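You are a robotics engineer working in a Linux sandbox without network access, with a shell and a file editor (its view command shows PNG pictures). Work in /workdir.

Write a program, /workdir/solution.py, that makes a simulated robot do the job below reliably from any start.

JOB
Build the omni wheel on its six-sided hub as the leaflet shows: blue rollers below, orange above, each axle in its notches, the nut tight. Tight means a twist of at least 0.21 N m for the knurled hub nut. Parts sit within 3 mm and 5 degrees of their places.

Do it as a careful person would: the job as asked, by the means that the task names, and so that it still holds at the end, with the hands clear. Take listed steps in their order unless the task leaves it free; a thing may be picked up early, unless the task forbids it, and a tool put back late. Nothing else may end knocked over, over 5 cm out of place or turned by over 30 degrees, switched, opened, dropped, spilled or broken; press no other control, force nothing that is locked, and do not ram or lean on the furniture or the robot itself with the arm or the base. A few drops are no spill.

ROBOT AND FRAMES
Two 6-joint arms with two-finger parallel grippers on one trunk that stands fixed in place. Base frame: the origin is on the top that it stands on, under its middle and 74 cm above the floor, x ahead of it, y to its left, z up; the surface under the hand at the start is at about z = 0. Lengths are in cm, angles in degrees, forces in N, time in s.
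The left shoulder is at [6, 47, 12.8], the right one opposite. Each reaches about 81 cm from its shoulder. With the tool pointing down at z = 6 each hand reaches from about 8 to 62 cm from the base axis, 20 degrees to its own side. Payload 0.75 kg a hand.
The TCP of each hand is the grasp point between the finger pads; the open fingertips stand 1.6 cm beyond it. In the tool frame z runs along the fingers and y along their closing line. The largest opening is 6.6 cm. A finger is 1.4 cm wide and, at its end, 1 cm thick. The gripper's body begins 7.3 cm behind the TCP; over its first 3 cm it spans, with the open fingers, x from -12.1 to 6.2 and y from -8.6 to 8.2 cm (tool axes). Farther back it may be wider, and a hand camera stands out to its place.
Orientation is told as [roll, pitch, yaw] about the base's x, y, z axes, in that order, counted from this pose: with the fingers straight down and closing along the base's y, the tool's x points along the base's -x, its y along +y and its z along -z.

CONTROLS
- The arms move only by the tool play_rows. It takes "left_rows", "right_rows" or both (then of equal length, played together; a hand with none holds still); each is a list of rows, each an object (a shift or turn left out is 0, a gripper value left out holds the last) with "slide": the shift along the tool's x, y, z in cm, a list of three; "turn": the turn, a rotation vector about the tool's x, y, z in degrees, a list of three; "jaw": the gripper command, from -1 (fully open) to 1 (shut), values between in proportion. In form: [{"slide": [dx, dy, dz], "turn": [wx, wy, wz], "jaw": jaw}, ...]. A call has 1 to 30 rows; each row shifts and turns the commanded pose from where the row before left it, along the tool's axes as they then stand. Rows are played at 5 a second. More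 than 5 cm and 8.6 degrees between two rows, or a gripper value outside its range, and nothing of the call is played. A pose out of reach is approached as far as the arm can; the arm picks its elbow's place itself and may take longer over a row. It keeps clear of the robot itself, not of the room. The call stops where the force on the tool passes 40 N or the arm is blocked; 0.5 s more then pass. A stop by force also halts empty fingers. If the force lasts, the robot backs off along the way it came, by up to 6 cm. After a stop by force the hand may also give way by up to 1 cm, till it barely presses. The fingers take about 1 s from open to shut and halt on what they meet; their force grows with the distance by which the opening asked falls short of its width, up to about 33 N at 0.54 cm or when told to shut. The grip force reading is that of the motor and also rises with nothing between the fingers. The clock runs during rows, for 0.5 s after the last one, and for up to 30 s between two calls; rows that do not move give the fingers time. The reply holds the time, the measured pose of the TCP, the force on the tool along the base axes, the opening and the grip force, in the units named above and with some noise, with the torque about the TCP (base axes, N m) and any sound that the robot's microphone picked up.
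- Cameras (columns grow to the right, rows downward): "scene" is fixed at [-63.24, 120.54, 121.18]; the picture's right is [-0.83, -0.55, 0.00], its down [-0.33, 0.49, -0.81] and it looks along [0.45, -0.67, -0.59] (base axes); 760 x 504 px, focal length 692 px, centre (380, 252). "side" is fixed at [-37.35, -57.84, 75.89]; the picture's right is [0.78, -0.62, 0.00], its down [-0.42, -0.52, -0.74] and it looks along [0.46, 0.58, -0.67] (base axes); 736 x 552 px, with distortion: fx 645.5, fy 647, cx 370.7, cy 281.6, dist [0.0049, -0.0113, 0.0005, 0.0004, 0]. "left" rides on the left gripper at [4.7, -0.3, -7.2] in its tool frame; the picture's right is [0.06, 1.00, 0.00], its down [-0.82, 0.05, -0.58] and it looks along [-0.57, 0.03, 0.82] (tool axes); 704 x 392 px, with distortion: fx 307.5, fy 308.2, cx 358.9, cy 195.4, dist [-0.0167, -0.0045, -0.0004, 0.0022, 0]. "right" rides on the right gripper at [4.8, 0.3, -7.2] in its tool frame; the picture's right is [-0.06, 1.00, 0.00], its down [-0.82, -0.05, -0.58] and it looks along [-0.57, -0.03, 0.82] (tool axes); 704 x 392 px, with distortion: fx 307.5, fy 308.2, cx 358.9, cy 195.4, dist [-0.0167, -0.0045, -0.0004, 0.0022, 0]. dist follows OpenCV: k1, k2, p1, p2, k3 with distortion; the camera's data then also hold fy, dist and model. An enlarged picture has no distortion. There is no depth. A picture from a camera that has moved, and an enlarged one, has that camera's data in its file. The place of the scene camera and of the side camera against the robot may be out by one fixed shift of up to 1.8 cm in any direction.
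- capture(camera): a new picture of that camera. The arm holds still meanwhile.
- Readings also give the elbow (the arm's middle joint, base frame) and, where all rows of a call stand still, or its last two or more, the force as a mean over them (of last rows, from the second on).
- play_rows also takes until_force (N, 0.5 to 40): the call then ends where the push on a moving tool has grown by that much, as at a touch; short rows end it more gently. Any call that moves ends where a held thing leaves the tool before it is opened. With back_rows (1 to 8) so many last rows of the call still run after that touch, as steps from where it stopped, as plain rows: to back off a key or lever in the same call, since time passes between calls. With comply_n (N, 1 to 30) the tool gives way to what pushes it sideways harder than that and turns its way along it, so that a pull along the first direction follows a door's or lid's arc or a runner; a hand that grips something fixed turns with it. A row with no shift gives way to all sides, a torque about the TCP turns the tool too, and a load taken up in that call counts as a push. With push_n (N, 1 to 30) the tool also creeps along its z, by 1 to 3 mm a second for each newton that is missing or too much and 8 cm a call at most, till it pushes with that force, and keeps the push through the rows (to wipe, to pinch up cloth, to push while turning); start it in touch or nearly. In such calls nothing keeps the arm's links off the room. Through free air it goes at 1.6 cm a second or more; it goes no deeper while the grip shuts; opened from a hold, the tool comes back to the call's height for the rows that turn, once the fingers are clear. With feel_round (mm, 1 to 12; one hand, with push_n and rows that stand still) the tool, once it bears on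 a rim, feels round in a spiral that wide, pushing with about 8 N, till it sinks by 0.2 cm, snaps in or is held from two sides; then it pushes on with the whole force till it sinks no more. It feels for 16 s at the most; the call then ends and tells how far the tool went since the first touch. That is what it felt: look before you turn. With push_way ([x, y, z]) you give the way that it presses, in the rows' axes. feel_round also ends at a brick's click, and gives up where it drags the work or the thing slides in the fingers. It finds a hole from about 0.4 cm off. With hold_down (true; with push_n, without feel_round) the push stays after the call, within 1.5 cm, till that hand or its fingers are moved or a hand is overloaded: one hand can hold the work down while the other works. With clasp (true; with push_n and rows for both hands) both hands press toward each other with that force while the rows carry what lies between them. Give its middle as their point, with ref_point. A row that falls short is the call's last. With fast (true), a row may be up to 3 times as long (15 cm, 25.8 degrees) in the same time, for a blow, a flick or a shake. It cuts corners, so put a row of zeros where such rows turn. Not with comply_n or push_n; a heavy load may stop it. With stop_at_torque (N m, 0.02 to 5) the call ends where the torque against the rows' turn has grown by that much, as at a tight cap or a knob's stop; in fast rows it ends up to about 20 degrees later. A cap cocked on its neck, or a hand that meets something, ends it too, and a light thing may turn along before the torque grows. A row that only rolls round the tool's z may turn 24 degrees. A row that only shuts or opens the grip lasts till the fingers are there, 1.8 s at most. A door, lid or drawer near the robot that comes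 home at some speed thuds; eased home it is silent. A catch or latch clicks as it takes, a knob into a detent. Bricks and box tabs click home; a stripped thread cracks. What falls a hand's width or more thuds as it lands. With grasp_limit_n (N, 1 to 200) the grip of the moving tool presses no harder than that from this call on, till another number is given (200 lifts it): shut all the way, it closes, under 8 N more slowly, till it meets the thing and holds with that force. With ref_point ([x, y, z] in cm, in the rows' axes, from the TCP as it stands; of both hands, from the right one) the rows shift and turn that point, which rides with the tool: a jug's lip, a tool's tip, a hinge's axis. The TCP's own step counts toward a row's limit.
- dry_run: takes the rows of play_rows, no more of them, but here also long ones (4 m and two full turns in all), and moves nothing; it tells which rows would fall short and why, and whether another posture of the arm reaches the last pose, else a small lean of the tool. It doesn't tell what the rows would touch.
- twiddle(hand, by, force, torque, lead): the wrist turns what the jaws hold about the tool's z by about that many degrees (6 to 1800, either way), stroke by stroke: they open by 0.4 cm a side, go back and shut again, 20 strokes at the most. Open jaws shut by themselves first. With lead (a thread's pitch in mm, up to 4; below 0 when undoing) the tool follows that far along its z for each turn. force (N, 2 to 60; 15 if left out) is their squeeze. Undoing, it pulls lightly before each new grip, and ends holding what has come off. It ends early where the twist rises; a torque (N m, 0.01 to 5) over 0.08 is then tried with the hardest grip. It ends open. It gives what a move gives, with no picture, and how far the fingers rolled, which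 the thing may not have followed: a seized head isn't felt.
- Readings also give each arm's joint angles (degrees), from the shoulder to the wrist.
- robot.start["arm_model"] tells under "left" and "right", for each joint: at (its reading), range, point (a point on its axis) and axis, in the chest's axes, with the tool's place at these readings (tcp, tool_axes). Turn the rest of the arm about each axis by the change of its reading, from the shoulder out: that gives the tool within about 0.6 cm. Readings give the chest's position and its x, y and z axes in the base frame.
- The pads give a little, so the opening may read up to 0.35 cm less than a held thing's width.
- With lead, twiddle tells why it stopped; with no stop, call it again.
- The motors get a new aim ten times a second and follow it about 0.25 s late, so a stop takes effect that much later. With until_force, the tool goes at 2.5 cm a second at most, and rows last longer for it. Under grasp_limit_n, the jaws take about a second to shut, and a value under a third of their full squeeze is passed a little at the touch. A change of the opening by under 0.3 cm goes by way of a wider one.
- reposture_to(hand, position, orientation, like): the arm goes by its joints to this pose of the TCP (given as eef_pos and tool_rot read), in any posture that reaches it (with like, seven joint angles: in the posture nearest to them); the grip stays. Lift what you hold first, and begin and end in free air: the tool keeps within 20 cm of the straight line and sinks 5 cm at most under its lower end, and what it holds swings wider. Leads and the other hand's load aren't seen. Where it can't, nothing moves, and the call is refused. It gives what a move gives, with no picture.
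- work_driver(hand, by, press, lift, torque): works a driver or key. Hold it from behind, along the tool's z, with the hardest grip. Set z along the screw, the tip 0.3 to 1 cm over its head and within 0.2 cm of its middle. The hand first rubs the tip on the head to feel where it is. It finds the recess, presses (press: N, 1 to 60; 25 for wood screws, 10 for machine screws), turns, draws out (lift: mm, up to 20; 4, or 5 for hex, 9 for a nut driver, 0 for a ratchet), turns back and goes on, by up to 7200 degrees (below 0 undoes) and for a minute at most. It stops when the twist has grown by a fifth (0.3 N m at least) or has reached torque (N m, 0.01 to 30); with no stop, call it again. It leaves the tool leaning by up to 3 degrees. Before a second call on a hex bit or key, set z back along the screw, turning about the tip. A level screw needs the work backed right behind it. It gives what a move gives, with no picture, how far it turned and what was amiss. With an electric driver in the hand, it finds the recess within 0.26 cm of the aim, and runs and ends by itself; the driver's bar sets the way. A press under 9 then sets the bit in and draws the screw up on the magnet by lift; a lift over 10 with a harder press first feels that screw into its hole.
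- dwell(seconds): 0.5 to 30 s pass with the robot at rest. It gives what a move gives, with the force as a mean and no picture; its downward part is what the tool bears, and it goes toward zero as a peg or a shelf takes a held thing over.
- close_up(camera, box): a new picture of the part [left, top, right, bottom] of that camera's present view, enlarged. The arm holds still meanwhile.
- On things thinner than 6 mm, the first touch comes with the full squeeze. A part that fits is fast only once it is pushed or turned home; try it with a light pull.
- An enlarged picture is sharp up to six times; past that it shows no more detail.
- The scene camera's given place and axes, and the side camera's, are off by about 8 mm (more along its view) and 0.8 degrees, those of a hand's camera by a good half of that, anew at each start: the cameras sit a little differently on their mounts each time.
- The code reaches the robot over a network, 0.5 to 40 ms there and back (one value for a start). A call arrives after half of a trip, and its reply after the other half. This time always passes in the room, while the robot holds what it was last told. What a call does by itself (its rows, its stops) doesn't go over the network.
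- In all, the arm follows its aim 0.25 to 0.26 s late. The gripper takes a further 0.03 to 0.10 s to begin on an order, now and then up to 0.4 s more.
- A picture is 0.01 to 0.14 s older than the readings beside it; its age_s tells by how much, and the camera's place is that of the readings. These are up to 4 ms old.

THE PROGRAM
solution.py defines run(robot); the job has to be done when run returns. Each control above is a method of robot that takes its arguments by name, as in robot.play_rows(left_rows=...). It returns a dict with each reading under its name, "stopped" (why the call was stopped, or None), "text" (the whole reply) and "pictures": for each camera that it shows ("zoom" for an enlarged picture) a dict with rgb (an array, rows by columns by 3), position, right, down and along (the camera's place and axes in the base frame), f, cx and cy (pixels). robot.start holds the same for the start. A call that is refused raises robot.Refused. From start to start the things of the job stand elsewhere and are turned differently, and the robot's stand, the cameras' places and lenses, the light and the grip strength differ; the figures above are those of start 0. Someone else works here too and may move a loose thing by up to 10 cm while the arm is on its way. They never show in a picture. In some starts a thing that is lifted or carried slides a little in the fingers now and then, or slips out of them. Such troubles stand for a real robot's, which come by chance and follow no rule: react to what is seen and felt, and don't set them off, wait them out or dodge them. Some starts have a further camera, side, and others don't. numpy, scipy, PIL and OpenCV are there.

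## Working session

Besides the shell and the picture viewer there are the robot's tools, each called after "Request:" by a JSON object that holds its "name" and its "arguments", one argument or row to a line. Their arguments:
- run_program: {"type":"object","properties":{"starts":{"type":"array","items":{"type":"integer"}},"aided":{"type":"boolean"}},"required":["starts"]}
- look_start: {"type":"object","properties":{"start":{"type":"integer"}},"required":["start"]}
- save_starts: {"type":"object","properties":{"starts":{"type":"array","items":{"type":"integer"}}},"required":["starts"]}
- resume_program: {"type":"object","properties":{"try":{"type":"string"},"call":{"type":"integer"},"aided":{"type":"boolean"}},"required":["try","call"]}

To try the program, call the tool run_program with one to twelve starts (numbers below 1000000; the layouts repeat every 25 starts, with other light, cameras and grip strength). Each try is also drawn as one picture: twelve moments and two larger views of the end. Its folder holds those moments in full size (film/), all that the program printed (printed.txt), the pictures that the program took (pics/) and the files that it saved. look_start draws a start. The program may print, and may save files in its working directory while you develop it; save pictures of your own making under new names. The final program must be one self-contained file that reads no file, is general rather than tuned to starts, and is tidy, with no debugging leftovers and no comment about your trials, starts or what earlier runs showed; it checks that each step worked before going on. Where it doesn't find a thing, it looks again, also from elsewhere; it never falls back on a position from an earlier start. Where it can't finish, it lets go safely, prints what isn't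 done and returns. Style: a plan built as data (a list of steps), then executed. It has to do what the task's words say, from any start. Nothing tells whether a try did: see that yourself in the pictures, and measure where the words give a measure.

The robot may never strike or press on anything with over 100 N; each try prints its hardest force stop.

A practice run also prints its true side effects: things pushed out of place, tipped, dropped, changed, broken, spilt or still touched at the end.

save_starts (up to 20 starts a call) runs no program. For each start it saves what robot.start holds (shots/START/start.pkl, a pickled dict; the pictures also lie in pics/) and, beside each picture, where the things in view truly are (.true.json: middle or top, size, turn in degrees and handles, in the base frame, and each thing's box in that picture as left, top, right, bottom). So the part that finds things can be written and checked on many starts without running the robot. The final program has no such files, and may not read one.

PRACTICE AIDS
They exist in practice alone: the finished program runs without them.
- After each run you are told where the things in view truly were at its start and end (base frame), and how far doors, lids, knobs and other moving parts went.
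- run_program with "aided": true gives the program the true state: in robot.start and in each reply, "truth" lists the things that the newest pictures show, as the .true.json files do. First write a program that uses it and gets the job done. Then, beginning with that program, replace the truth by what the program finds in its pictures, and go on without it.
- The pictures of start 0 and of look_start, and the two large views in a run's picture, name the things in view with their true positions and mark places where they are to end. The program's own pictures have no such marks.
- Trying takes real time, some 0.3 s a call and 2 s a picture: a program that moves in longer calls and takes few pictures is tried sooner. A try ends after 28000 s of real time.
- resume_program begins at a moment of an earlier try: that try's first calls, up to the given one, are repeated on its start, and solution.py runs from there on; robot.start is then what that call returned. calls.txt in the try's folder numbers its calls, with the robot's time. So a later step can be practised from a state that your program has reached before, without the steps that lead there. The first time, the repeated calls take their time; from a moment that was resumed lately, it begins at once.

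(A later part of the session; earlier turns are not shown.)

View /workdir/v/s.png

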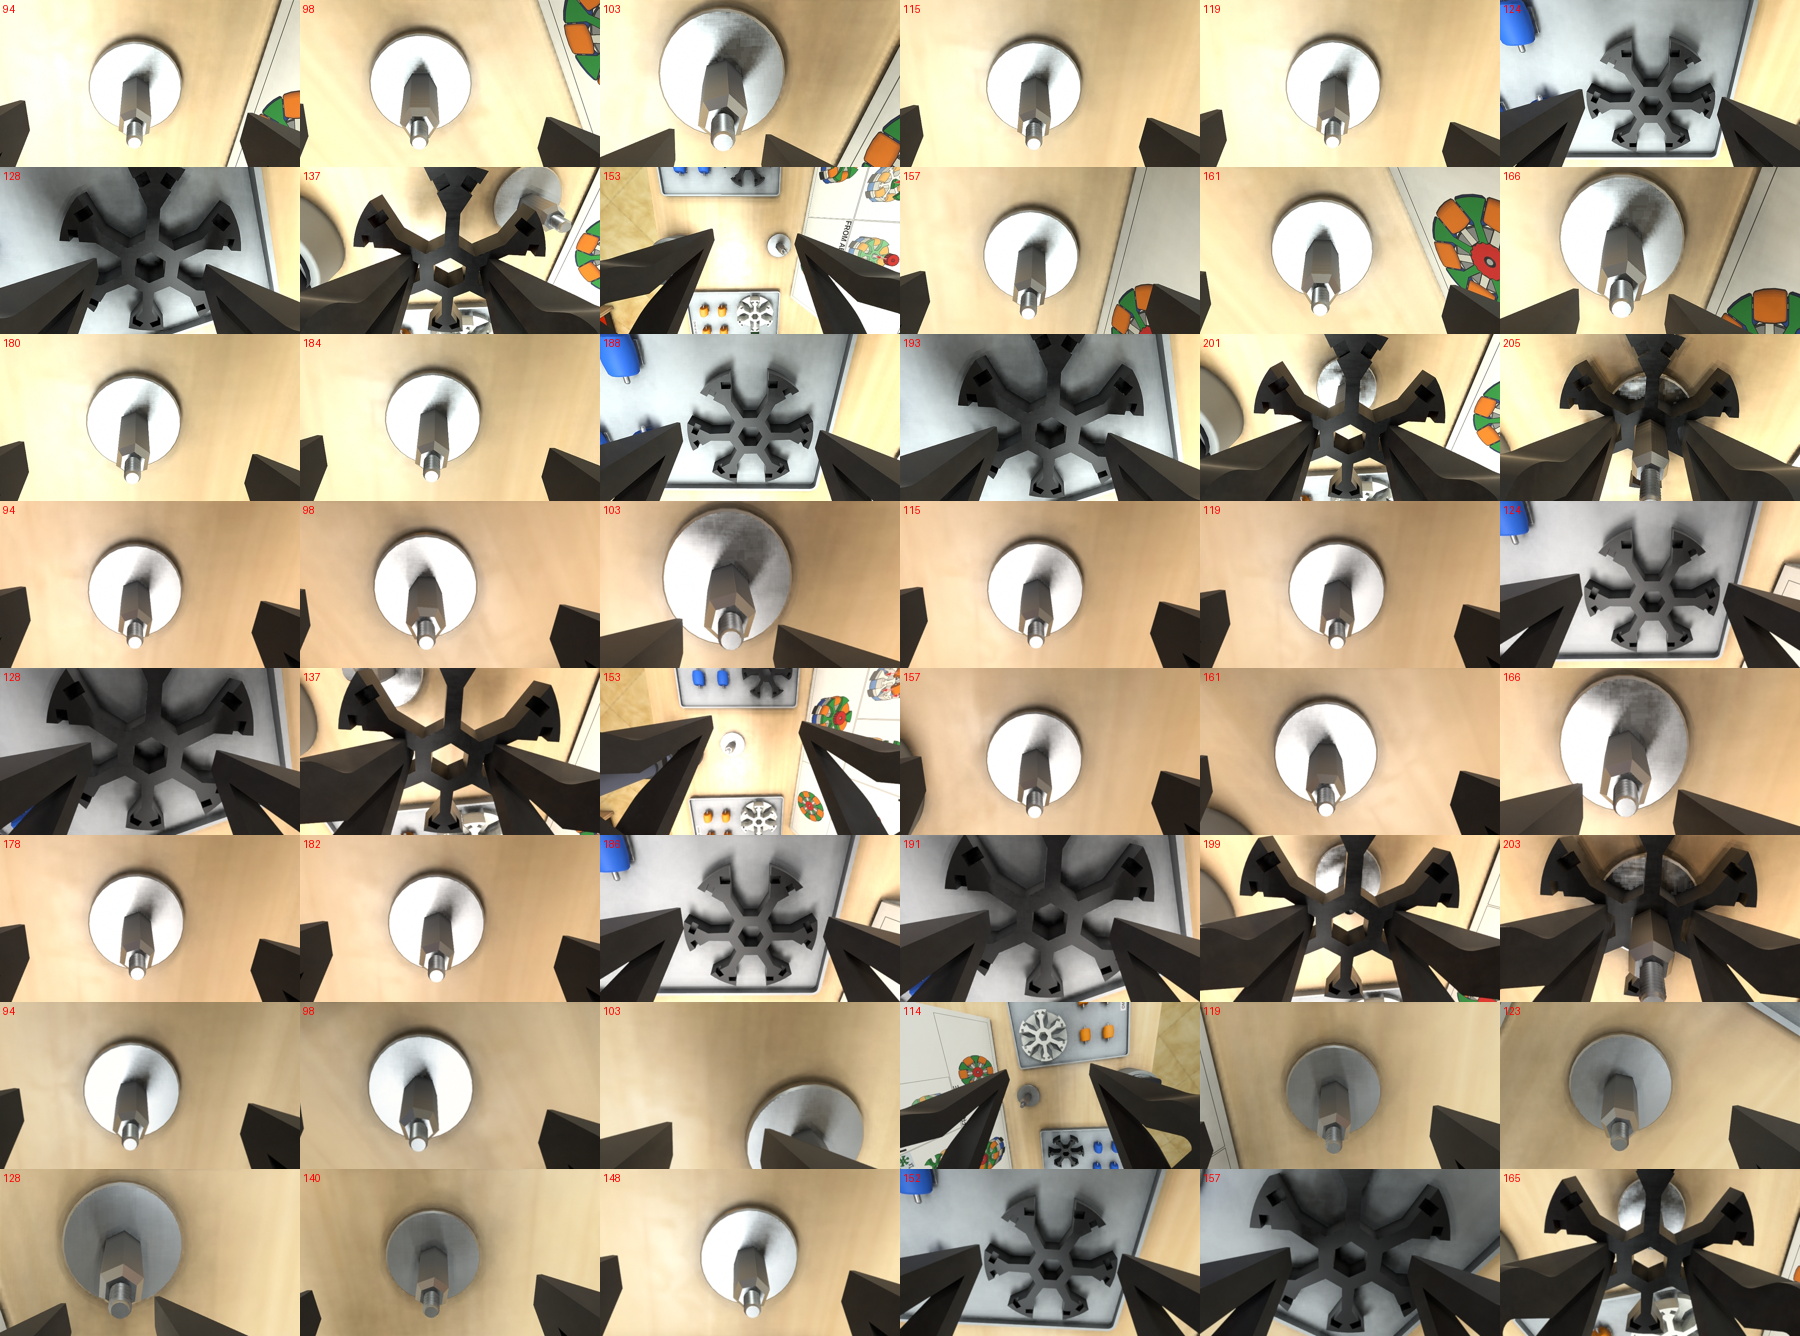

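Request:
{"name": "run_program", "arguments": {
  "starts": [65,92,95,71,97,305,331,357,404,413,418,424]
}}

```text
start 65: the program ran to its end; ended at 854 s after 777 calls; force stops 0; side effects: none; picture: runs/060_start65/film.png
truly, at the start (base frame, cm): six-sided hub middle [20.2, 1.0, 3.5], turned -112.0 degrees; lower carrier middle [17.9, 18.9, 1.2], turned -77.0 degrees; middle carrier middle [19.4, -14.0, 1.6], turned -95.0 degrees; star cover middle [18.3, -26.6, 0.8], turned -95.0 degrees; blue roller middle [1.8, 28.4, 1.5], turned -77.0 degrees; blue roller middle [3.3, 21.6, 1.5], turned -77.0 degrees; blue roller middle [4.9, 14.7, 1.5], turned -77.0 degrees; blue roller middle [6.4, 29.5, 1.5], turned -77.0 degrees; blue roller middle [8.0, 22.6, 1.5], turned -77.0 degrees; blue roller middle [9.6, 15.8, 1.5], turned -77.0 degrees; orange roller middle [6.0, -12.1, 1.5], turned -95.0 degrees; orange roller middle [5.3, -19.1, 1.5], turned -95.0 degrees; orange roller middle [4.7, -26.1, 1.5], turned -95.0 degrees; orange roller middle [10.7, -12.5, 1.5], turned -95.0 degrees; orange roller middle [10.1, -19.5, 1.5], turned -95.0 degrees; orange roller middle [9.5, -26.5, 1.5], turned -95.0 degrees
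truly, at the end (base frame, cm): six-sided hub middle [20.1, 1.1, 3.5], turned 95.0 degrees; lower carrier middle [20.1, 1.1, 1.6], turned 155.0 degrees; middle carrier middle [20.1, 1.1, 3.6], turned 95.0 degrees; star cover middle [20.1, 1.1, 5.3], turned -87.0 degrees; blue roller middle [16.9, -1.2, 2.0], turned 124.0 degrees; blue roller middle [20.4, -2.9, 2.0], turned -175.0 degrees; blue roller middle [23.8, -0.7, 2.0], turned 65.0 degrees; blue roller middle [16.5, 2.8, 2.0], turned 65.0 degrees; blue roller middle [19.8, 5.1, 2.0], turned -175.0 degrees; blue roller middle [23.4, 3.4, 2.0], turned 124.0 degrees; orange roller middle [16.1, 0.8, 4.4], turned 95.0 degrees; orange roller middle [22.4, -2.1, 4.4], turned -146.0 degrees; orange roller middle [18.4, -2.4, 4.4], turned -25.0 degrees; orange roller middle [24.1, 1.5, 4.4], turned 94.0 degrees; orange roller middle [21.8, 4.8, 4.4], turned 154.0 degrees; orange roller middle [17.8, 4.5, 4.4], turned 35.0 degrees
start the nut: the hub nut is no longer where it was
The wheel is built and its nut is tight.

start 92: the program ran to its end; ended at 913 s after 836 calls; force stops 0; side effects: none; picture: runs/060_start92/film.png
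truly, at the start (base frame, cm): six-sided hub middle [14.5, -2.6, 3.5], turned -68.0 degrees; lower carrier middle [15.3, 16.5, 1.2], turned -97.0 degrees; middle carrier middle [17.9, -16.9, 1.6], turned -89.0 degrees; star cover middle [18.2, -29.5, 0.8], turned -89.0 degrees; blue roller middle [3.4, 30.9, 1.5], turned -97.0 degrees; blue roller middle [2.5, 24.0, 1.5], turned -97.0 degrees; blue roller middle [1.7, 17.0, 1.5], turned -97.0 degrees; blue roller middle [8.2, 30.3, 1.5], turned -97.0 degrees; blue roller middle [7.3, 23.4, 1.5], turned -97.0 degrees; blue roller middle [6.4, 16.4, 1.5], turned -97.0 degrees; orange roller middle [4.3, -16.5, 1.5], turned -89.0 degrees; orange roller middle [4.5, -23.5, 1.5], turned -89.0 degrees; orange roller middle [4.6, -30.5, 1.5], turned -89.0 degrees; orange roller middle [9.1, -16.4, 1.5], turned -89.0 degrees; orange roller middle [9.3, -23.4, 1.5], turned -89.0 degrees; orange roller middle [9.4, -30.4, 1.5], turned -89.0 degrees
truly, at the end (base frame, cm): six-sided hub middle [17.4, -1.5, 3.5], turned 65.0 degrees; lower carrier middle [17.4, -1.5, 1.6], turned 5.0 degrees; middle carrier middle [17.4, -1.5, 3.6], turned -115.0 degrees; star cover middle [17.4, -1.5, 5.3], turned -115.0 degrees; blue roller middle [15.7, -5.1, 2.0], turned -25.0 degrees; blue roller middle [19.1, 2.1, 2.0], turned 155.0 degrees; blue roller middle [19.7, -4.7, 2.0], turned -145.0 degrees; blue roller middle [13.5, -1.8, 2.0], turned 96.0 degrees; blue roller middle [21.4, -1.0, 2.0], turned 95.0 degrees; blue roller middle [15.1, 1.8, 2.0], turned 36.0 degrees; orange roller middle [20.6, 0.8, 4.4], turned -55.0 degrees; orange roller middle [14.2, -3.8, 4.4], turned -55.0 degrees; orange roller middle [17.8, -5.5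, 4.4], turned -175.0 degrees; orange roller middle [13.7, 0.1, 4.4], turned -114.0 degrees; orange roller middle [21.1, -3.2, 4.4], turned -114.0 degrees; orange roller middle [17.0, 2.4, 4.4], turned -175.0 degrees
The wheel is built and its nut is tight.

start 95: the program ran to its end; ended at 875 s after 780 calls; force stops 0; side effects: none; picture: runs/060_start95/film.png
truly, at the start (base frame, cm): six-sided hub middle [17.9, -3.1, 3.5], turned -87.0 degrees; lower carrier middle [19.4, 14.6, 1.2], turned -91.0 degrees; middle carrier middle [20.5, -20.3, 1.6], turned -100.0 degrees; star cover middle [18.4, -32.8, 0.8], turned -100.0 degrees; blue roller middle [6.1, 27.6, 1.5], turned -91.0 degrees; blue roller middle [5.9, 20.6, 1.5], turned -91.0 degrees; blue roller middle [5.8, 13.6, 1.5], turned -91.0 degrees; blue roller middle [10.9, 27.5, 1.5], turned -91.0 degrees; blue roller middle [10.7, 20.5, 1.5], turned -91.0 degrees; blue roller middle [10.6, 13.5, 1.5], turned -91.0 degrees; orange roller middle [7.2, -17.4, 1.5], turned -100.0 degrees; orange roller middle [6.0, -24.3, 1.5], turned -100.0 degrees; orange roller middle [4.9, -31.2, 1.5], turned -100.0 degrees; orange roller middle [12.0, -18.2, 1.5], turned -100.0 degrees; orange roller middle [10.8, -25.1, 1.5], turned -100.0 degrees; orange roller middle [9.6, -32.0, 1.5], turned -100.0 degrees
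truly, at the end (base frame, cm): six-sided hub middle [17.8, -1.1, 3.5], turned 101.0 degrees; lower carrier middle [17.8, -1.2, 1.6], turned 100.0 degrees; middle carrier middle [17.7, -1.1, 3.6], turned -139.0 degrees; star cover middle [17.7, -1.2, 5.3], turned -140.0 degrees; blue roller middle [17.0, 2.8, 2.0], turned -170.0 degrees; blue roller middle [20.8, 1.4, 2.0], turned 130.0 degrees; blue roller middle [21.5, -2.5, 2.0], turned 70.0 degrees; blue roller middle [18.5, -5.1, 2.0], turned -170.0 degrees; blue roller middle [14.7, -3.7, 2.0], turned 130.0 degrees; blue roller middle [14.0, 0.2, 2.0], turned 70.0 degrees; orange roller middle [20.3, -4.2, 4.4], turned -139.0 degrees; orange roller middle [19.0, 2.6, 4.4], turned 161.0 degrees; orange roller middle [16.3, -4.9, 4.4], turned 161.0 degrees; orange roller middle [15.1, 1.9, 4.4], turned -139.0 degrees; orange roller middle [13.8, -1.9, 4.4], turned -80.0 degrees; orange roller middle [21.6, -0.4, 4.4], turned -79.0 degrees
The wheel is built and its nut is tight.

start 71: the program ran to its end; ended at 930 s after 929 calls; force stops 0; side effects: none; picture: runs/060_start71/film.png
truly, at the start (base frame, cm): six-sided hub middle [15.4, -0.9, 3.5], turned -63.0 degrees; lower carrier middle [18.2, 18.7, 1.2], turned -85.0 degrees; middle carrier middle [17.3, -16.2, 1.6], turned -88.0 degrees; star cover middle [17.7, -28.8, 0.8], turned -88.0 degrees; blue roller middle [3.6, 30.3, 1.5], turned -85.0 degrees; blue roller middle [4.2, 23.3, 1.5], turned -85.0 degrees; blue roller middle [4.8, 16.4, 1.5], turned -85.0 degrees; blue roller middle [8.3, 30.7, 1.5], turned -85.0 degrees; blue roller middle [8.9, 23.7, 1.5], turned -85.0 degrees; blue roller middle [9.5, 16.8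, 1.5], turned -85.0 degrees; orange roller middle [3.6, -16.0, 1.5], turned -88.0 degrees; orange roller middle [3.9, -23.0, 1.5], turned -88.0 degrees; orange roller middle [4.1, -29.9, 1.5], turned -88.0 degrees; orange roller middle [8.4, -15.8, 1.5], turned -88.0 degrees; orange roller middle [8.7, -22.8, 1.5], turned -88.0 degrees; orange roller middle [8.9, -29.8, 1.5], turned -88.0 degrees
truly, at the end (base frame, cm): six-sided hub middle [15.0, -0.3, 3.5], turned -98.0 degrees; lower carrier middle [15.0, -0.3, 1.6], turned -98.0 degrees; middle carrier middle [15.0, -0.3, 3.6], turned -38.0 degrees; star cover middle [15.0, -0.4, 5.3], turned -98.0 degrees; blue roller middle [15.5, 3.6, 2.0], turned 172.0 degrees; blue roller middle [11.8, 2.1, 2.0], turned -128.0 degrees; blue roller middle [18.7, 1.2, 2.0], turned -68.0 degrees; blue roller middle [14.4, -4.3, 2.0], turned 172.0 degrees; blue roller middle [11.3, -1.8, 2.0], turned -68.0 degrees; blue roller middle [18.1, -2.8, 2.0], turned -128.0 degrees; orange roller middle [16.5, -4.0, 4.4], turned 22.0 degrees; orange roller middle [12.6, -3.5, 4.4], turned -38.0 degrees; orange roller middle [13.5, 3.4, 4.4], turned 22.0 degrees; orange roller middle [17.4, 2.8, 4.4], turned -38.0 degrees; orange roller middle [18.9, -0.9, 4.4], turned -98.0 degrees; orange roller middle [11.0, 0.2, 4.4], turned -98.0 degrees
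The wheel is built and its nut is tight.

start 97: the program ran to its end; ended at 880 s after 758 calls; force stops 0; side effects: none; picture: runs/060_start97/film.png
truly, at the start (base frame, cm): six-sided hub middle [19.6, -0.3, 3.5], turned -74.0 degrees; lower carrier middle [20.4, 17.6, 1.2], turned -86.0 degrees; middle carrier middle [14.4, -18.6, 1.6], turned -90.0 degrees; star cover middle [14.4, -31.2, 0.8], turned -90.0 degrees; blue roller middle [5.9, 29.5, 1.5], turned -86.0 degrees; blue roller middle [6.4, 22.5, 1.5], turned -86.0 degrees; blue roller middle [6.9, 15.5, 1.5], turned -86.0 degrees; blue roller middle [10.7, 29.8, 1.5], turned -86.0 degrees; blue roller middle [11.2, 22.8, 1.5], turned -86.0 degrees; blue roller middle [11.7, 15.8, 1.5], turned -86.0 degrees; orange roller middle [0.8, -17.9, 1.5], turned -90.0 degrees; orange roller middle [0.8, -24.9, 1.5], turned -90.0 degrees; orange roller middle [0.8, -31.9, 1.5], turned -90.0 degrees; orange roller middle [5.6, -17.9, 1.5], turned -90.0 degrees; orange roller middle [5.6, -24.9, 1.5], turned -90.0 degrees; orange roller middle [5.6, -31.9, 1.5], turned -90.0 degrees
truly, at the end (base frame, cm): six-sided hub middle [19.2, -0.5, 3.5], turned 179.0 degrees; lower carrier middle [19.2, -0.5, 1.6], turned 179.0 degrees; middle carrier middle [19.2, -0.5, 3.6], turned 0.0 degrees; star cover middle [19.2, -0.5, 5.3], turned -120.0 degrees; blue roller middle [23.2, -0.6, 2.0], turned 89.0 degrees; blue roller middle [15.2, -0.5, 2.0], turned 89.0 degrees; blue roller middle [17.1, -3.9, 2.0], turned 149.0 degrees; blue roller middle [17.3, 3.0, 2.0], turned -151.0 degrees; blue roller middle [21.2, -3.9, 2.0], turned -151.0 degrees; blue roller middle [21.2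, 2.9, 2.0], turned 149.0 degrees; orange roller middle [19.2, -4.5, 4.4], turned -1.0 degrees; orange roller middle [15.7, -2.5, 4.4], turned -60.0 degrees; orange roller middle [19.1, 3.5, 4.4], turned 0.0 degrees; orange roller middle [15.7, 1.4, 4.4], turned 60.0 degrees; orange roller middle [22.6, 1.5, 4.4], turned 120.0 degrees; orange roller middle [22.7, -2.5, 4.4], turned 60.0 degrees
The wheel is built and its nut is tight.

start 305: the program ran to its end; ended at 855 s after 747 calls; force stops 0; side effects: none; picture: runs/060_start305/film.png
truly, at the start (base frame, cm): six-sided hub middle [12.9, 0.9, 3.5], turned -100.0 degrees; lower carrier middle [19.4, 20.4, 1.2], turned -87.0 degrees; middle carrier middle [18.0, -17.8, 1.6], turned -96.0 degrees; star cover middle [16.6, -30.4, 0.8], turned -96.0 degrees; blue roller middle [5.2, 32.5, 1.5], turned -87.0 degrees; blue roller middle [5.6, 25.5, 1.5], turned -87.0 degrees; blue roller middle [5.9, 18.5, 1.5], turned -87.0 degrees; blue roller middle [10.0, 32.8, 1.5], turned -87.0 degrees; blue roller middle [10.4, 25.8, 1.5], turned -87.0 degrees; blue roller middle [10.7, 18.8, 1.5], turned -87.0 degrees; orange roller middle [4.5, -15.7, 1.5], turned -96.0 degrees; orange roller middle [3.8, -22.7, 1.5], turned -96.0 degrees; orange roller middle [3.0, -29.6, 1.5], turned -96.0 degrees; orange roller middle [9.3, -16.2, 1.5], turned -96.0 degrees; orange roller middle [8.6, -23.2, 1.5], turned -96.0 degrees; orange roller middle [7.8, -30.1, 1.5], turned -96.0 degrees
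truly, at the end (base frame, cm): six-sided hub middle [18.7, 1.3, 3.5], turned -141.0 degrees; lower carrier middle [18.7, 1.3, 1.6], turned -81.0 degrees; middle carrier middle [18.7, 1.4, 3.6], turned -141.0 degrees; star cover middle [18.7, 1.3, 5.3], turned -141.0 degrees; blue roller middle [19.3, -2.6, 2.0], turned -171.0 degrees; blue roller middle [21.8, 3.8, 2.0], turned -51.0 degrees; blue roller middle [15.6, -1.1, 2.0], turned -51.0 degrees; blue roller middle [18.1, 5.3, 2.0], turned -171.0 degrees; blue roller middle [22.4, -0.1, 2.0], turned -111.0 degrees; blue roller middle [15.0, 2.8, 2.0], turned -111.0 degrees; orange roller middle [17.3, -2.4, 4.4], turned 158.0 degrees; orange roller middle [22.6, 2.0, 4.4], turned -81.0 degrees; orange roller middle [20.1, 5.1, 4.4], turned 159.0 degrees; orange roller middle [16.2, 4.5, 4.4], turned -141.0 degrees; orange roller middle [21.2, -1.8, 4.4], turned -141.0 degrees; orange roller middle [14.8, 0.8, 4.4], turned -81.0 degrees
The wheel is built and its nut is tight.

start 331: the program ran to its end; ended at 859 s after 775 calls; force stops 0; side effects: none; picture: runs/060_start331/film.png
truly, at the start (base frame, cm): six-sided hub middle [13.7, 2.4, 3.5], turned -90.0 degrees; lower carrier middle [17.6, 15.9, 1.2], turned -99.0 degrees; middle carrier middle [16.8, -14.1, 1.6], turned -91.0 degrees; star cover middle [16.6, -26.7, 0.8], turned -91.0 degrees; blue roller middle [6.2, 30.7, 1.5], turned -99.0 degrees; blue roller middle [5.1, 23.8, 1.5], turned -99.0 degrees; blue roller middle [3.9, 16.9, 1.5], turned -99.0 degrees; blue roller middle [10.9, 29.9, 1.5], turned -99.0 degrees; blue roller middle [9.8, 23.0, 1.5], turned -99.0 degrees; blue roller middle [8.7,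 16.1, 1.5], turned -99.0 degrees; orange roller middle [3.3, -13.1, 1.5], turned -91.0 degrees; orange roller middle [3.1, -20.1, 1.5], turned -91.0 degrees; orange roller middle [3.0, -27.1, 1.5], turned -91.0 degrees; orange roller middle [8.1, -13.2, 1.5], turned -91.0 degrees; orange roller middle [7.9, -20.2, 1.5], turned -91.0 degrees; orange roller middle [7.8, -27.2, 1.5], turned -91.0 degrees
truly, at the end (base frame, cm): six-sided hub middle [16.4, 1.9, 3.5], turned 133.0 degrees; lower carrier middle [16.4, 1.9, 1.6], turned 134.0 degrees; middle carrier middle [16.4, 2.0, 3.6], turned 134.0 degrees; star cover middle [16.4, 1.9, 5.3], turned -106.0 degrees; blue roller middle [20.2, 2.9, 2.0], turned 103.0 degrees; blue roller middle [13.6, 4.8, 2.0], turned -136.0 degrees; blue roller middle [19.1, -1.0, 2.0], turned 44.0 degrees; blue roller middle [17.5, 5.8, 2.0], turned 163.0 degrees; blue roller middle [15.2, -1.9, 2.0], turned 164.0 degrees; blue roller middle [12.5, 0.9, 2.0], turned 104.0 degrees; orange roller middle [13.5, -0.8, 4.4], turned 134.0 degrees; orange roller middle [20.2, 0.9, 4.4], turned 74.0 degrees; orange roller middle [17.3, -1.9, 4.4], turned -166.0 degrees; orange roller middle [19.3, 4.7, 4.4], turned 134.0 degrees; orange roller middle [12.6, 3.1, 4.4], turned 74.0 degrees; orange roller middle [15.5, 5.8, 4.4], turned -166.0 degrees
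The wheel is built and its nut is tight.

start 357: the program ran to its end; ended at 900 s after 813 calls; force stops 0; side effects: none; picture: runs/060_start357/film.png
truly, at the start (base frame, cm): six-sided hub middle [20.3, 0.8, 3.5], turned -113.0 degrees; lower carrier middle [15.5, 16.8, 1.2], turned -105.0 degrees; middle carrier middle [18.2, -16.3, 1.6], turned -96.0 degrees; star cover middle [16.8, -28.8, 0.8], turned -96.0 degrees; blue roller middle [5.6, 32.7, 1.5], turned -105.0 degrees; blue roller middle [3.9, 25.9, 1.5], turned -105.0 degrees; blue roller middle [2.1, 19.1, 1.5], turned -105.0 degrees; blue roller middle [10.3, 31.5, 1.5], turned -105.0 degrees; blue roller middle [8.5, 24.7, 1.5], turned -105.0 degrees; blue roller middle [6.7, 17.9, 1.5], turned -105.0 degrees; orange roller middle [4.7, -14.1, 1.5], turned -96.0 degrees; orange roller middle [3.9, -21.0, 1.5], turned -96.0 degrees; orange roller middle [3.2, -28.0, 1.5], turned -96.0 degrees; orange roller middle [9.5, -14.6, 1.5], turned -96.0 degrees; orange roller middle [8.7, -21.6, 1.5], turned -96.0 degrees; orange roller middle [7.9, -28.5, 1.5], turned -96.0 degrees
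truly, at the end (base frame, cm): six-sided hub middle [19.6, 1.5, 3.5], turned 5.0 degrees; lower carrier middle [19.6, 1.6, 1.6], turned 4.0 degrees; middle carrier middle [19.6, 1.6, 3.6], turned 4.0 degrees; star cover middle [19.6, 1.6, 5.3], turned -116.0 degrees; blue roller middle [23.6, 1.8, 2.0], turned 94.0 degrees; blue roller middle [15.6, 1.3, 2.0], turned -86.0 degrees; blue roller middle [17.4, 4.9, 2.0], turned 34.0 degrees; blue roller middle [21.3, 5.1, 2.0], turned -26.0 degrees; blue roller middle [17.9, -2.0, 2.0], turned -26.0 degrees; blue roller middle [21.9, -1.7, 2.0], turned 34.0 degrees; orange roller middle [23.2, -0.2, 4.4], turned 64.0 degrees; orange roller middle [16.3, -0.6, 4.4], turned -56.0 degrees; orange roller middle [22.9, 3.8, 4.4], turned -55.0 degrees; orange roller middle [19.9, -2.4, 4.4], turned 4.0 degrees; orange roller middle [19.3, 5.6, 4.4], turned 3.0 degrees; orange roller middle [16.0, 3.3, 4.4], turned 64.0 degrees
The wheel is built and its nut is tight.

start 404: the program ran to its end; ended at 891 s after 980 calls; force stops 0; side effects: none; picture: runs/060_start404/film.png
truly, at the start (base frame, cm): six-sided hub middle [12.7, 2.8, 3.5], turned -85.0 degrees; lower carrier middle [16.1, 21.7, 1.2], turned -87.0 degrees; middle carrier middle [17.3, -14.5, 1.6], turned -78.0 degrees; star cover middle [20.0, -26.8, 0.8], turned -78.0 degrees; blue roller middle [1.9, 33.8, 1.5], turned -87.0 degrees; blue roller middle [2.2, 26.8, 1.5], turned -87.0 degrees; blue roller middle [2.6, 19.8, 1.5], turned -87.0 degrees; blue roller middle [6.7, 34.0, 1.5], turned -87.0 degrees; blue roller middle [7.0, 27.0, 1.5], turned -87.0 degrees; blue roller middle [7.4, 20.0, 1.5], turned -87.0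 degrees; orange roller middle [3.9, -16.7, 1.5], turned -78.0 degrees; orange roller middle [5.4, -23.5, 1.5], turned -78.0 degrees; orange roller middle [6.9, -30.3, 1.5], turned -78.0 degrees; orange roller middle [8.6, -15.6, 1.5], turned -78.0 degrees; orange roller middle [10.1, -22.5, 1.5], turned -78.0 degrees; orange roller middle [11.5, -29.3, 1.5], turned -78.0 degrees
truly, at the end (base frame, cm): six-sided hub middle [18.4, -1.5, 3.5], turned -101.0 degrees; lower carrier middle [18.4, -1.5, 1.6], turned -40.0 degrees; middle carrier middle [18.4, -1.5, 3.6], turned -101.0 degrees; star cover middle [18.4, -1.5, 5.3], turned -101.0 degrees; blue roller middle [17.7, -5.4, 2.0], turned 170.0 degrees; blue roller middle [15.4, 1.0, 2.0], turned -130.0 degrees; blue roller middle [21.5, -4.1, 2.0], turned -130.0 degrees; blue roller middle [19.1, 2.4, 2.0], turned -10.0 degrees; blue roller middle [22.1, -0.2, 2.0], turned -70.0 degrees; blue roller middle [14.7, -2.9, 2.0], turned -70.0 degrees; orange roller middle [17.1, 2.2, 4.4], turned -161.0 degrees; orange roller middle [19.7, -5.2, 4.4], turned -161.0 degrees; orange roller middle [15.7, -4.5, 4.4], turned -40.0 degrees; orange roller middle [14.5, -0.8, 4.4], turned -100.0 degrees; orange roller middle [22.3, -2.3, 4.4], turned -101.0 degrees; orange roller middle [21.0, 1.4, 4.4], turned -40.0 degrees
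The wheel is built and its nut is tight.

start 413: the program ran to its end; ended at 887 s after 851 calls; force stops 0; side effects: none; picture: runs/060_start413/film.png
truly, at the start (base frame, cm): six-sided hub middle [17.7, -1.1, 3.5], turned -99.0 degrees; lower carrier middle [17.4, 16.7, 1.2], turned -100.0 degrees; middle carrier middle [14.8, -20.1, 1.6], turned -90.0 degrees; star cover middle [14.9, -32.7, 0.8], turned -90.0 degrees; blue roller middle [6.2, 31.7, 1.5], turned -100.0 degrees; blue roller middle [5.0, 24.8, 1.5], turned -100.0 degrees; blue roller middle [3.8, 17.9, 1.5], turned -100.0 degrees; blue roller middle [10.9, 30.8, 1.5], turned -100.0 degrees; blue roller middle [9.7, 23.9, 1.5], turned -100.0 degrees; blue roller middle [8.5, 17.0, 1.5], turned -100.0 degrees; orange roller middle [1.2, -19.5, 1.5], turned -90.0 degrees; orange roller middle [1.2, -26.5, 1.5], turned -90.0 degrees; orange roller middle [1.3, -33.5, 1.5], turned -90.0 degrees; orange roller middle [6.0, -19.4, 1.5], turned -90.0 degrees; orange roller middle [6.0, -26.4, 1.5], turned -90.0 degrees; orange roller middle [6.1, -33.4, 1.5], turned -90.0 degrees
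truly, at the end (base frame, cm): six-sided hub middle [17.4, -0.3, 3.5], turned -138.0 degrees; lower carrier middle [17.4, -0.3, 1.6], turned -139.0 degrees; middle carrier middle [17.5, -0.3, 3.6], turned -138.0 degrees; star cover middle [17.4, -0.3, 5.3], turned -139.0 degrees; blue roller middle [18.2, -4.2, 2.0], turned -168.0 degrees; blue roller middle [14.4, -3.0, 2.0], turned -49.0 degrees; blue roller middle [20.4, 2.3, 2.0], turned -49.0 degrees; blue roller middle [16.6, 3.6, 2.0], turned -169.0 degrees; blue roller middle [13.6, 0.9, 2.0], turned -109.0 degrees; blue roller middle [21.1, -1.6, 2.0], turned -109.0 degrees; orange roller middle [21.3, 0.6, 4.4], turned -78.0 degrees; orange roller middle [18.7, 3.4, 4.4], turned 162.0 degrees; orange roller middle [16.2, -4.1, 4.4], turned 162.0 degrees; orange roller middle [14.9, 2.7, 4.4], turned -139.0 degrees; orange roller middle [13.6, -1.1, 4.4], turned -79.0 degrees; orange roller middle [20.1, -3.3, 4.4], turned -139.0 degrees
The wheel is built and its nut is tight.

start 418: the program ran to its end; ended at 837 s after 851 calls; force stops 0; side effects: none; picture: runs/060_start418/film.png
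truly, at the start (base frame, cm): six-sided hub middle [15.5, -2.9, 3.5], turned -80.0 degrees; lower carrier middle [19.2, 17.0, 1.2], turned -77.0 degrees; middle carrier middle [18.8, -21.1, 1.6], turned -92.0 degrees; star cover middle [18.4, -33.7, 0.8], turned -92.0 degrees; blue roller middle [3.0, 26.4, 1.5], turned -77.0 degrees; blue roller middle [4.6, 19.6, 1.5], turned -77.0 degrees; blue roller middle [6.2, 12.7, 1.5], turned -77.0 degrees; blue roller middle [7.7, 27.5, 1.5], turned -77.0 degrees; blue roller middle [9.3, 20.7, 1.5], turned -77.0 degrees; blue roller middle [10.9, 13.8, 1.5], turned -77.0 degrees; orange roller middle [5.2, -20.0, 1.5], turned -92.0 degrees; orange roller middle [5.0, -27.0, 1.5], turned -92.0 degrees; orange roller middle [4.8, -34.0, 1.5], turned -92.0 degrees; orange roller middle [10.0, -20.1, 1.5], turned -92.0 degrees; orange roller middle [9.8, -27.1, 1.5], turned -92.0 degrees; orange roller middle [9.6, -34.1, 1.5], turned -92.0 degrees
truly, at the end (base frame, cm): six-sided hub middle [17.4, -1.3, 3.5], turned 147.0 degrees; lower carrier middle [17.5, -1.3, 1.6], turned 147.0 degrees; middle carrier middle [17.4, -1.3, 3.6], turned -93.0 degrees; star cover middle [17.4, -1.3, 5.3], turned -93.0 degrees; blue roller middle [14.2, 0.9, 2.0], turned -123.0 degrees; blue roller middle [20.8, -3.5, 2.0], turned 56.0 degrees; blue roller middle [17.2, -5.2, 2.0], turned 176.0 degrees; blue roller middle [21.0, 0.5, 2.0], turned 116.0 degrees; blue roller middle [17.7, 2.7, 2.0], turned 176.0 degrees; blue roller middle [13.9, -3.0, 2.0], turned 116.0 degrees; orange roller middle [13.4, -1.1, 4.4], turned -93.0 degrees; orange roller middle [19.7, 1.9, 4.4], turned -33.0 degrees; orange roller middle [15.7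, 2.2, 4.4], turned -153.0 degrees; orange roller middle [21.4, -1.6, 4.4], turned -93.0 degrees; orange roller middle [15.2, -4.7, 4.4], turned -33.0 degrees; orange roller middle [19.2, -4.9, 4.4], turned -154.0 degrees
The wheel is built and its nut is tight.

start 424: the program ran to its end; ended at 927 s after 1070 calls; force stops 0; side effects: none; picture: runs/060_start424/film.png
truly, at the start (base frame, cm): six-sided hub middle [19.6, 2.1, 3.5], turned -100.0 degrees; lower carrier middle [15.7, 18.0, 1.2], turned -103.0 degrees; middle carrier middle [19.8, -13.3, 1.6], turned -94.0 degrees; star cover middle [18.9, -25.9, 0.8], turned -94.0 degrees; blue roller middle [5.3, 33.5, 1.5], turned -103.0 degrees; blue roller middle [3.8, 26.7, 1.5], turned -103.0 degrees; blue roller middle [2.2, 19.9, 1.5], turned -103.0 degrees; blue roller middle [10.0, 32.5, 1.5], turned -103.0 degrees; blue roller middle [8.5, 25.6, 1.5], turned -103.0 degrees; blue roller middle [6.9, 18.8, 1.5], turned -103.0 degrees; orange roller middle [6.3, -11.7, 1.5], turned -94.0 degrees; orange roller middle [5.8, -18.7, 1.5], turned -94.0 degrees; orange roller middle [5.3, -25.7, 1.5], turned -94.0 degrees; orange roller middle [11.0, -12.1, 1.5], turned -94.0 degrees; orange roller middle [10.6, -19.0, 1.5], turned -94.0 degrees; orange roller middle [10.1, -26.0, 1.5], turned -94.0 degrees
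truly, at the end (base frame, cm): six-sided hub middle [18.8, 2.1, 3.5], turned 84.0 degrees; lower carrier middle [18.8, 2.1, 1.6], turned 83.0 degrees; middle carrier middle [18.8, 2.2, 3.6], turned 24.0 degrees; star cover middle [18.7, 2.1, 5.3], turned -156.0 degrees; blue roller middle [18.4, -1.9, 2.0], turned -6.0 degrees; blue roller middle [22.0, -0.3, 2.0], turned 53.0 degrees; blue roller middle [15.1, 0.5, 2.0], turned -66.0 degrees; blue roller middle [19.3, 6.0, 2.0], turned 173.0 degrees; blue roller middle [15.6, 4.5, 2.0], turned 54.0 degrees; blue roller middle [22.5, 3.7, 2.0], turned 114.0 degrees; orange roller middle [17.2, 5.8, 4.4], turned 24.0 degrees; orange roller middle [21.2, 5.3, 4.4], turned -36.0 degrees; orange roller middle [14.9, 2.6, 4.4], turned -96.0 degrees; orange roller middle [20.3, -1.5, 4.4], turned 24.0 degrees; orange roller middle [16.4, -1.1, 4.4], turned -36.0 degrees; orange roller middle [22.8, 1.7, 4.4], turned 84.0 degrees
The wheel is built and its nut is tight.
```

```bash
cd /workdir && python - <<'E'
import glob,re
from PIL import Image,ImageDraw
ds=sorted(glob.glob('runs/059_start*')+glob.glob('runs/060_start*'))
W=Image.new('RGB',(6*320,3*260))
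for k,d in enumerate(ds):
    f=max(glob.glob(d+'/pics/*_zoom.png'),key=lambda f:int(re.search(r'/(\d+)_zoom',f).group(1)))
    i=Image.open(f).convert('RGB').crop((112,0,592,390)).resize((320,260)); ImageDraw.Draw(i).text((3,3),d.split('start')[1],fill=(0,0,255)); W.paste(i,(320*(k%6),260*(k//6)))
W.save('v/final.png'); print(len(ds))
E
md5sum solution.py runs/059_start59/solution.py runs/060_start424/solution.py; grep -nE "open\(|imwrite|pickle|truth|\.save" solution.py; grep -n "#" solution.py | grep -v "# ---"
```

```text
18
2e9d8e574728769d9fbcb1a28622c473  solution.py
2e9d8e574728769d9fbcb1a28622c473  runs/059_start59/solution.py
2e9d8e574728769d9fbcb1a28622c473  runs/060_start424/solution.py
493:# below this angle of the elbow the arm is so straight that a pose no longer tells the joints
499:# degrees that planned poses keep from each joint's lower and upper end; a stretched elbow steers badly
501:# N m per degree that a joint is held off its command
579:    # joint offsets, sag of shoulder and elbow, fingertips and camera on the tool
835:# the rollers' poses in the wheel's frame, with y toward the hub
955:# slants at which a fallen plate is looked for, each in so many directions
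1175:# x, y (to the hand's own side), z, yaw, pitch of the poses from which the table is searched
1183:# lean about the axle and pitch about the closing line with which a roller may be taken
1559:# room that the leaning hands need between the hub and the robot's pole, and between it and the leaflet
1561:# how far to either side of the robot's middle both arms work well
1563:# height at which the nut rests on the stud before its thread takes
1565:# pushes on the nut (N), which keep the hub from turning on the table
1567:# twists asked for in turn (N m) while the hub slides on the table first; 0.21 makes the nut tight
```

View /workdir/v/final.png

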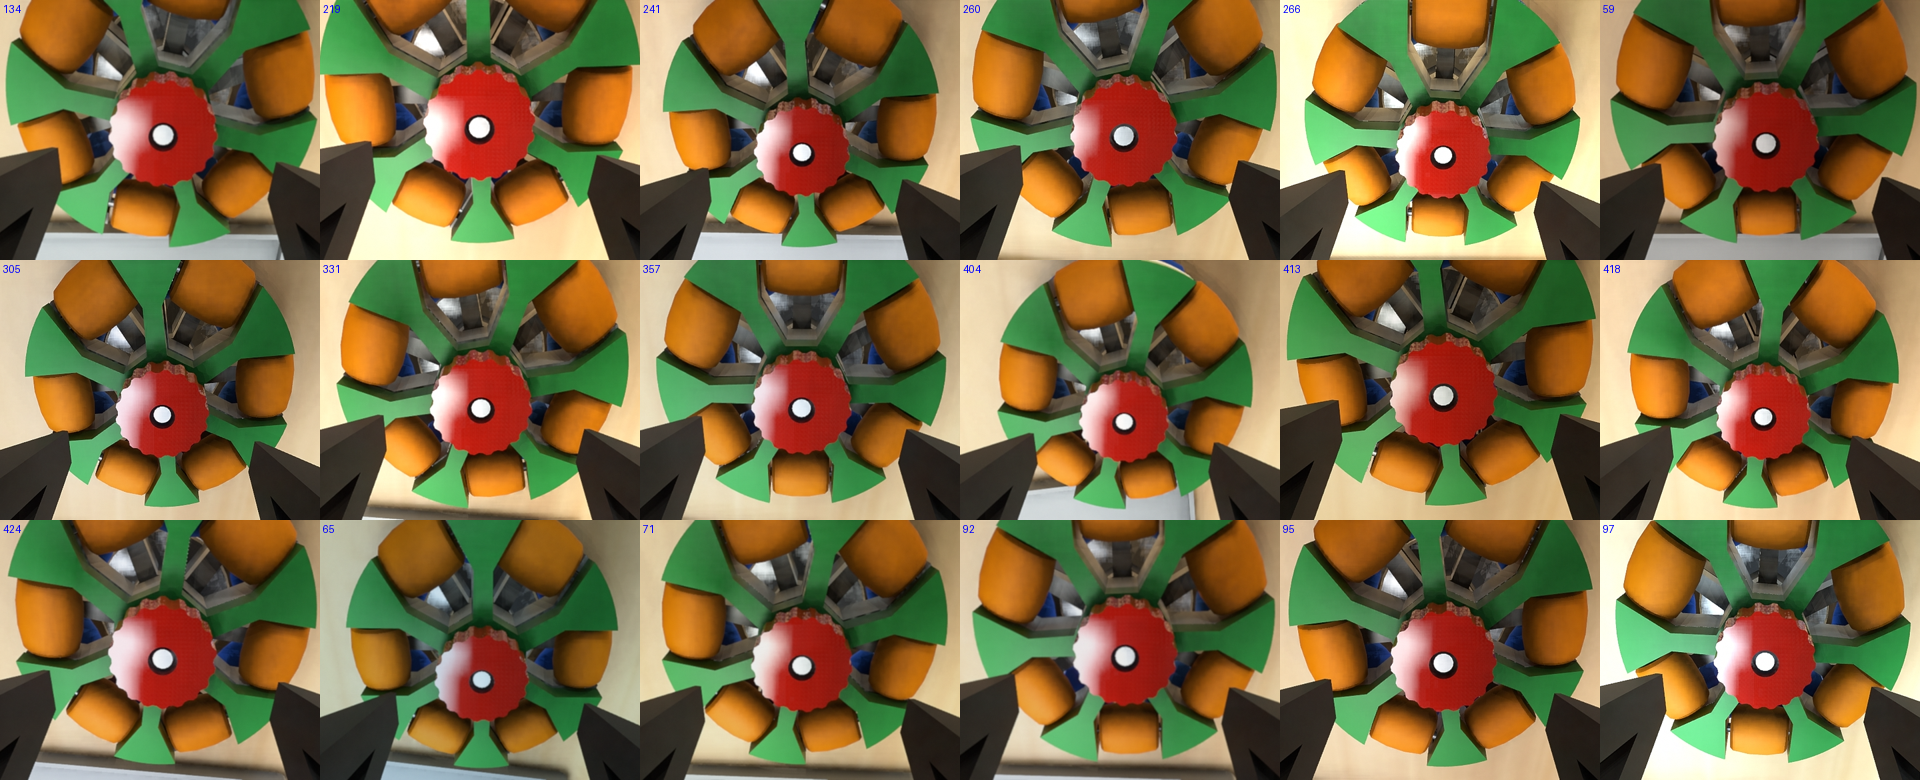

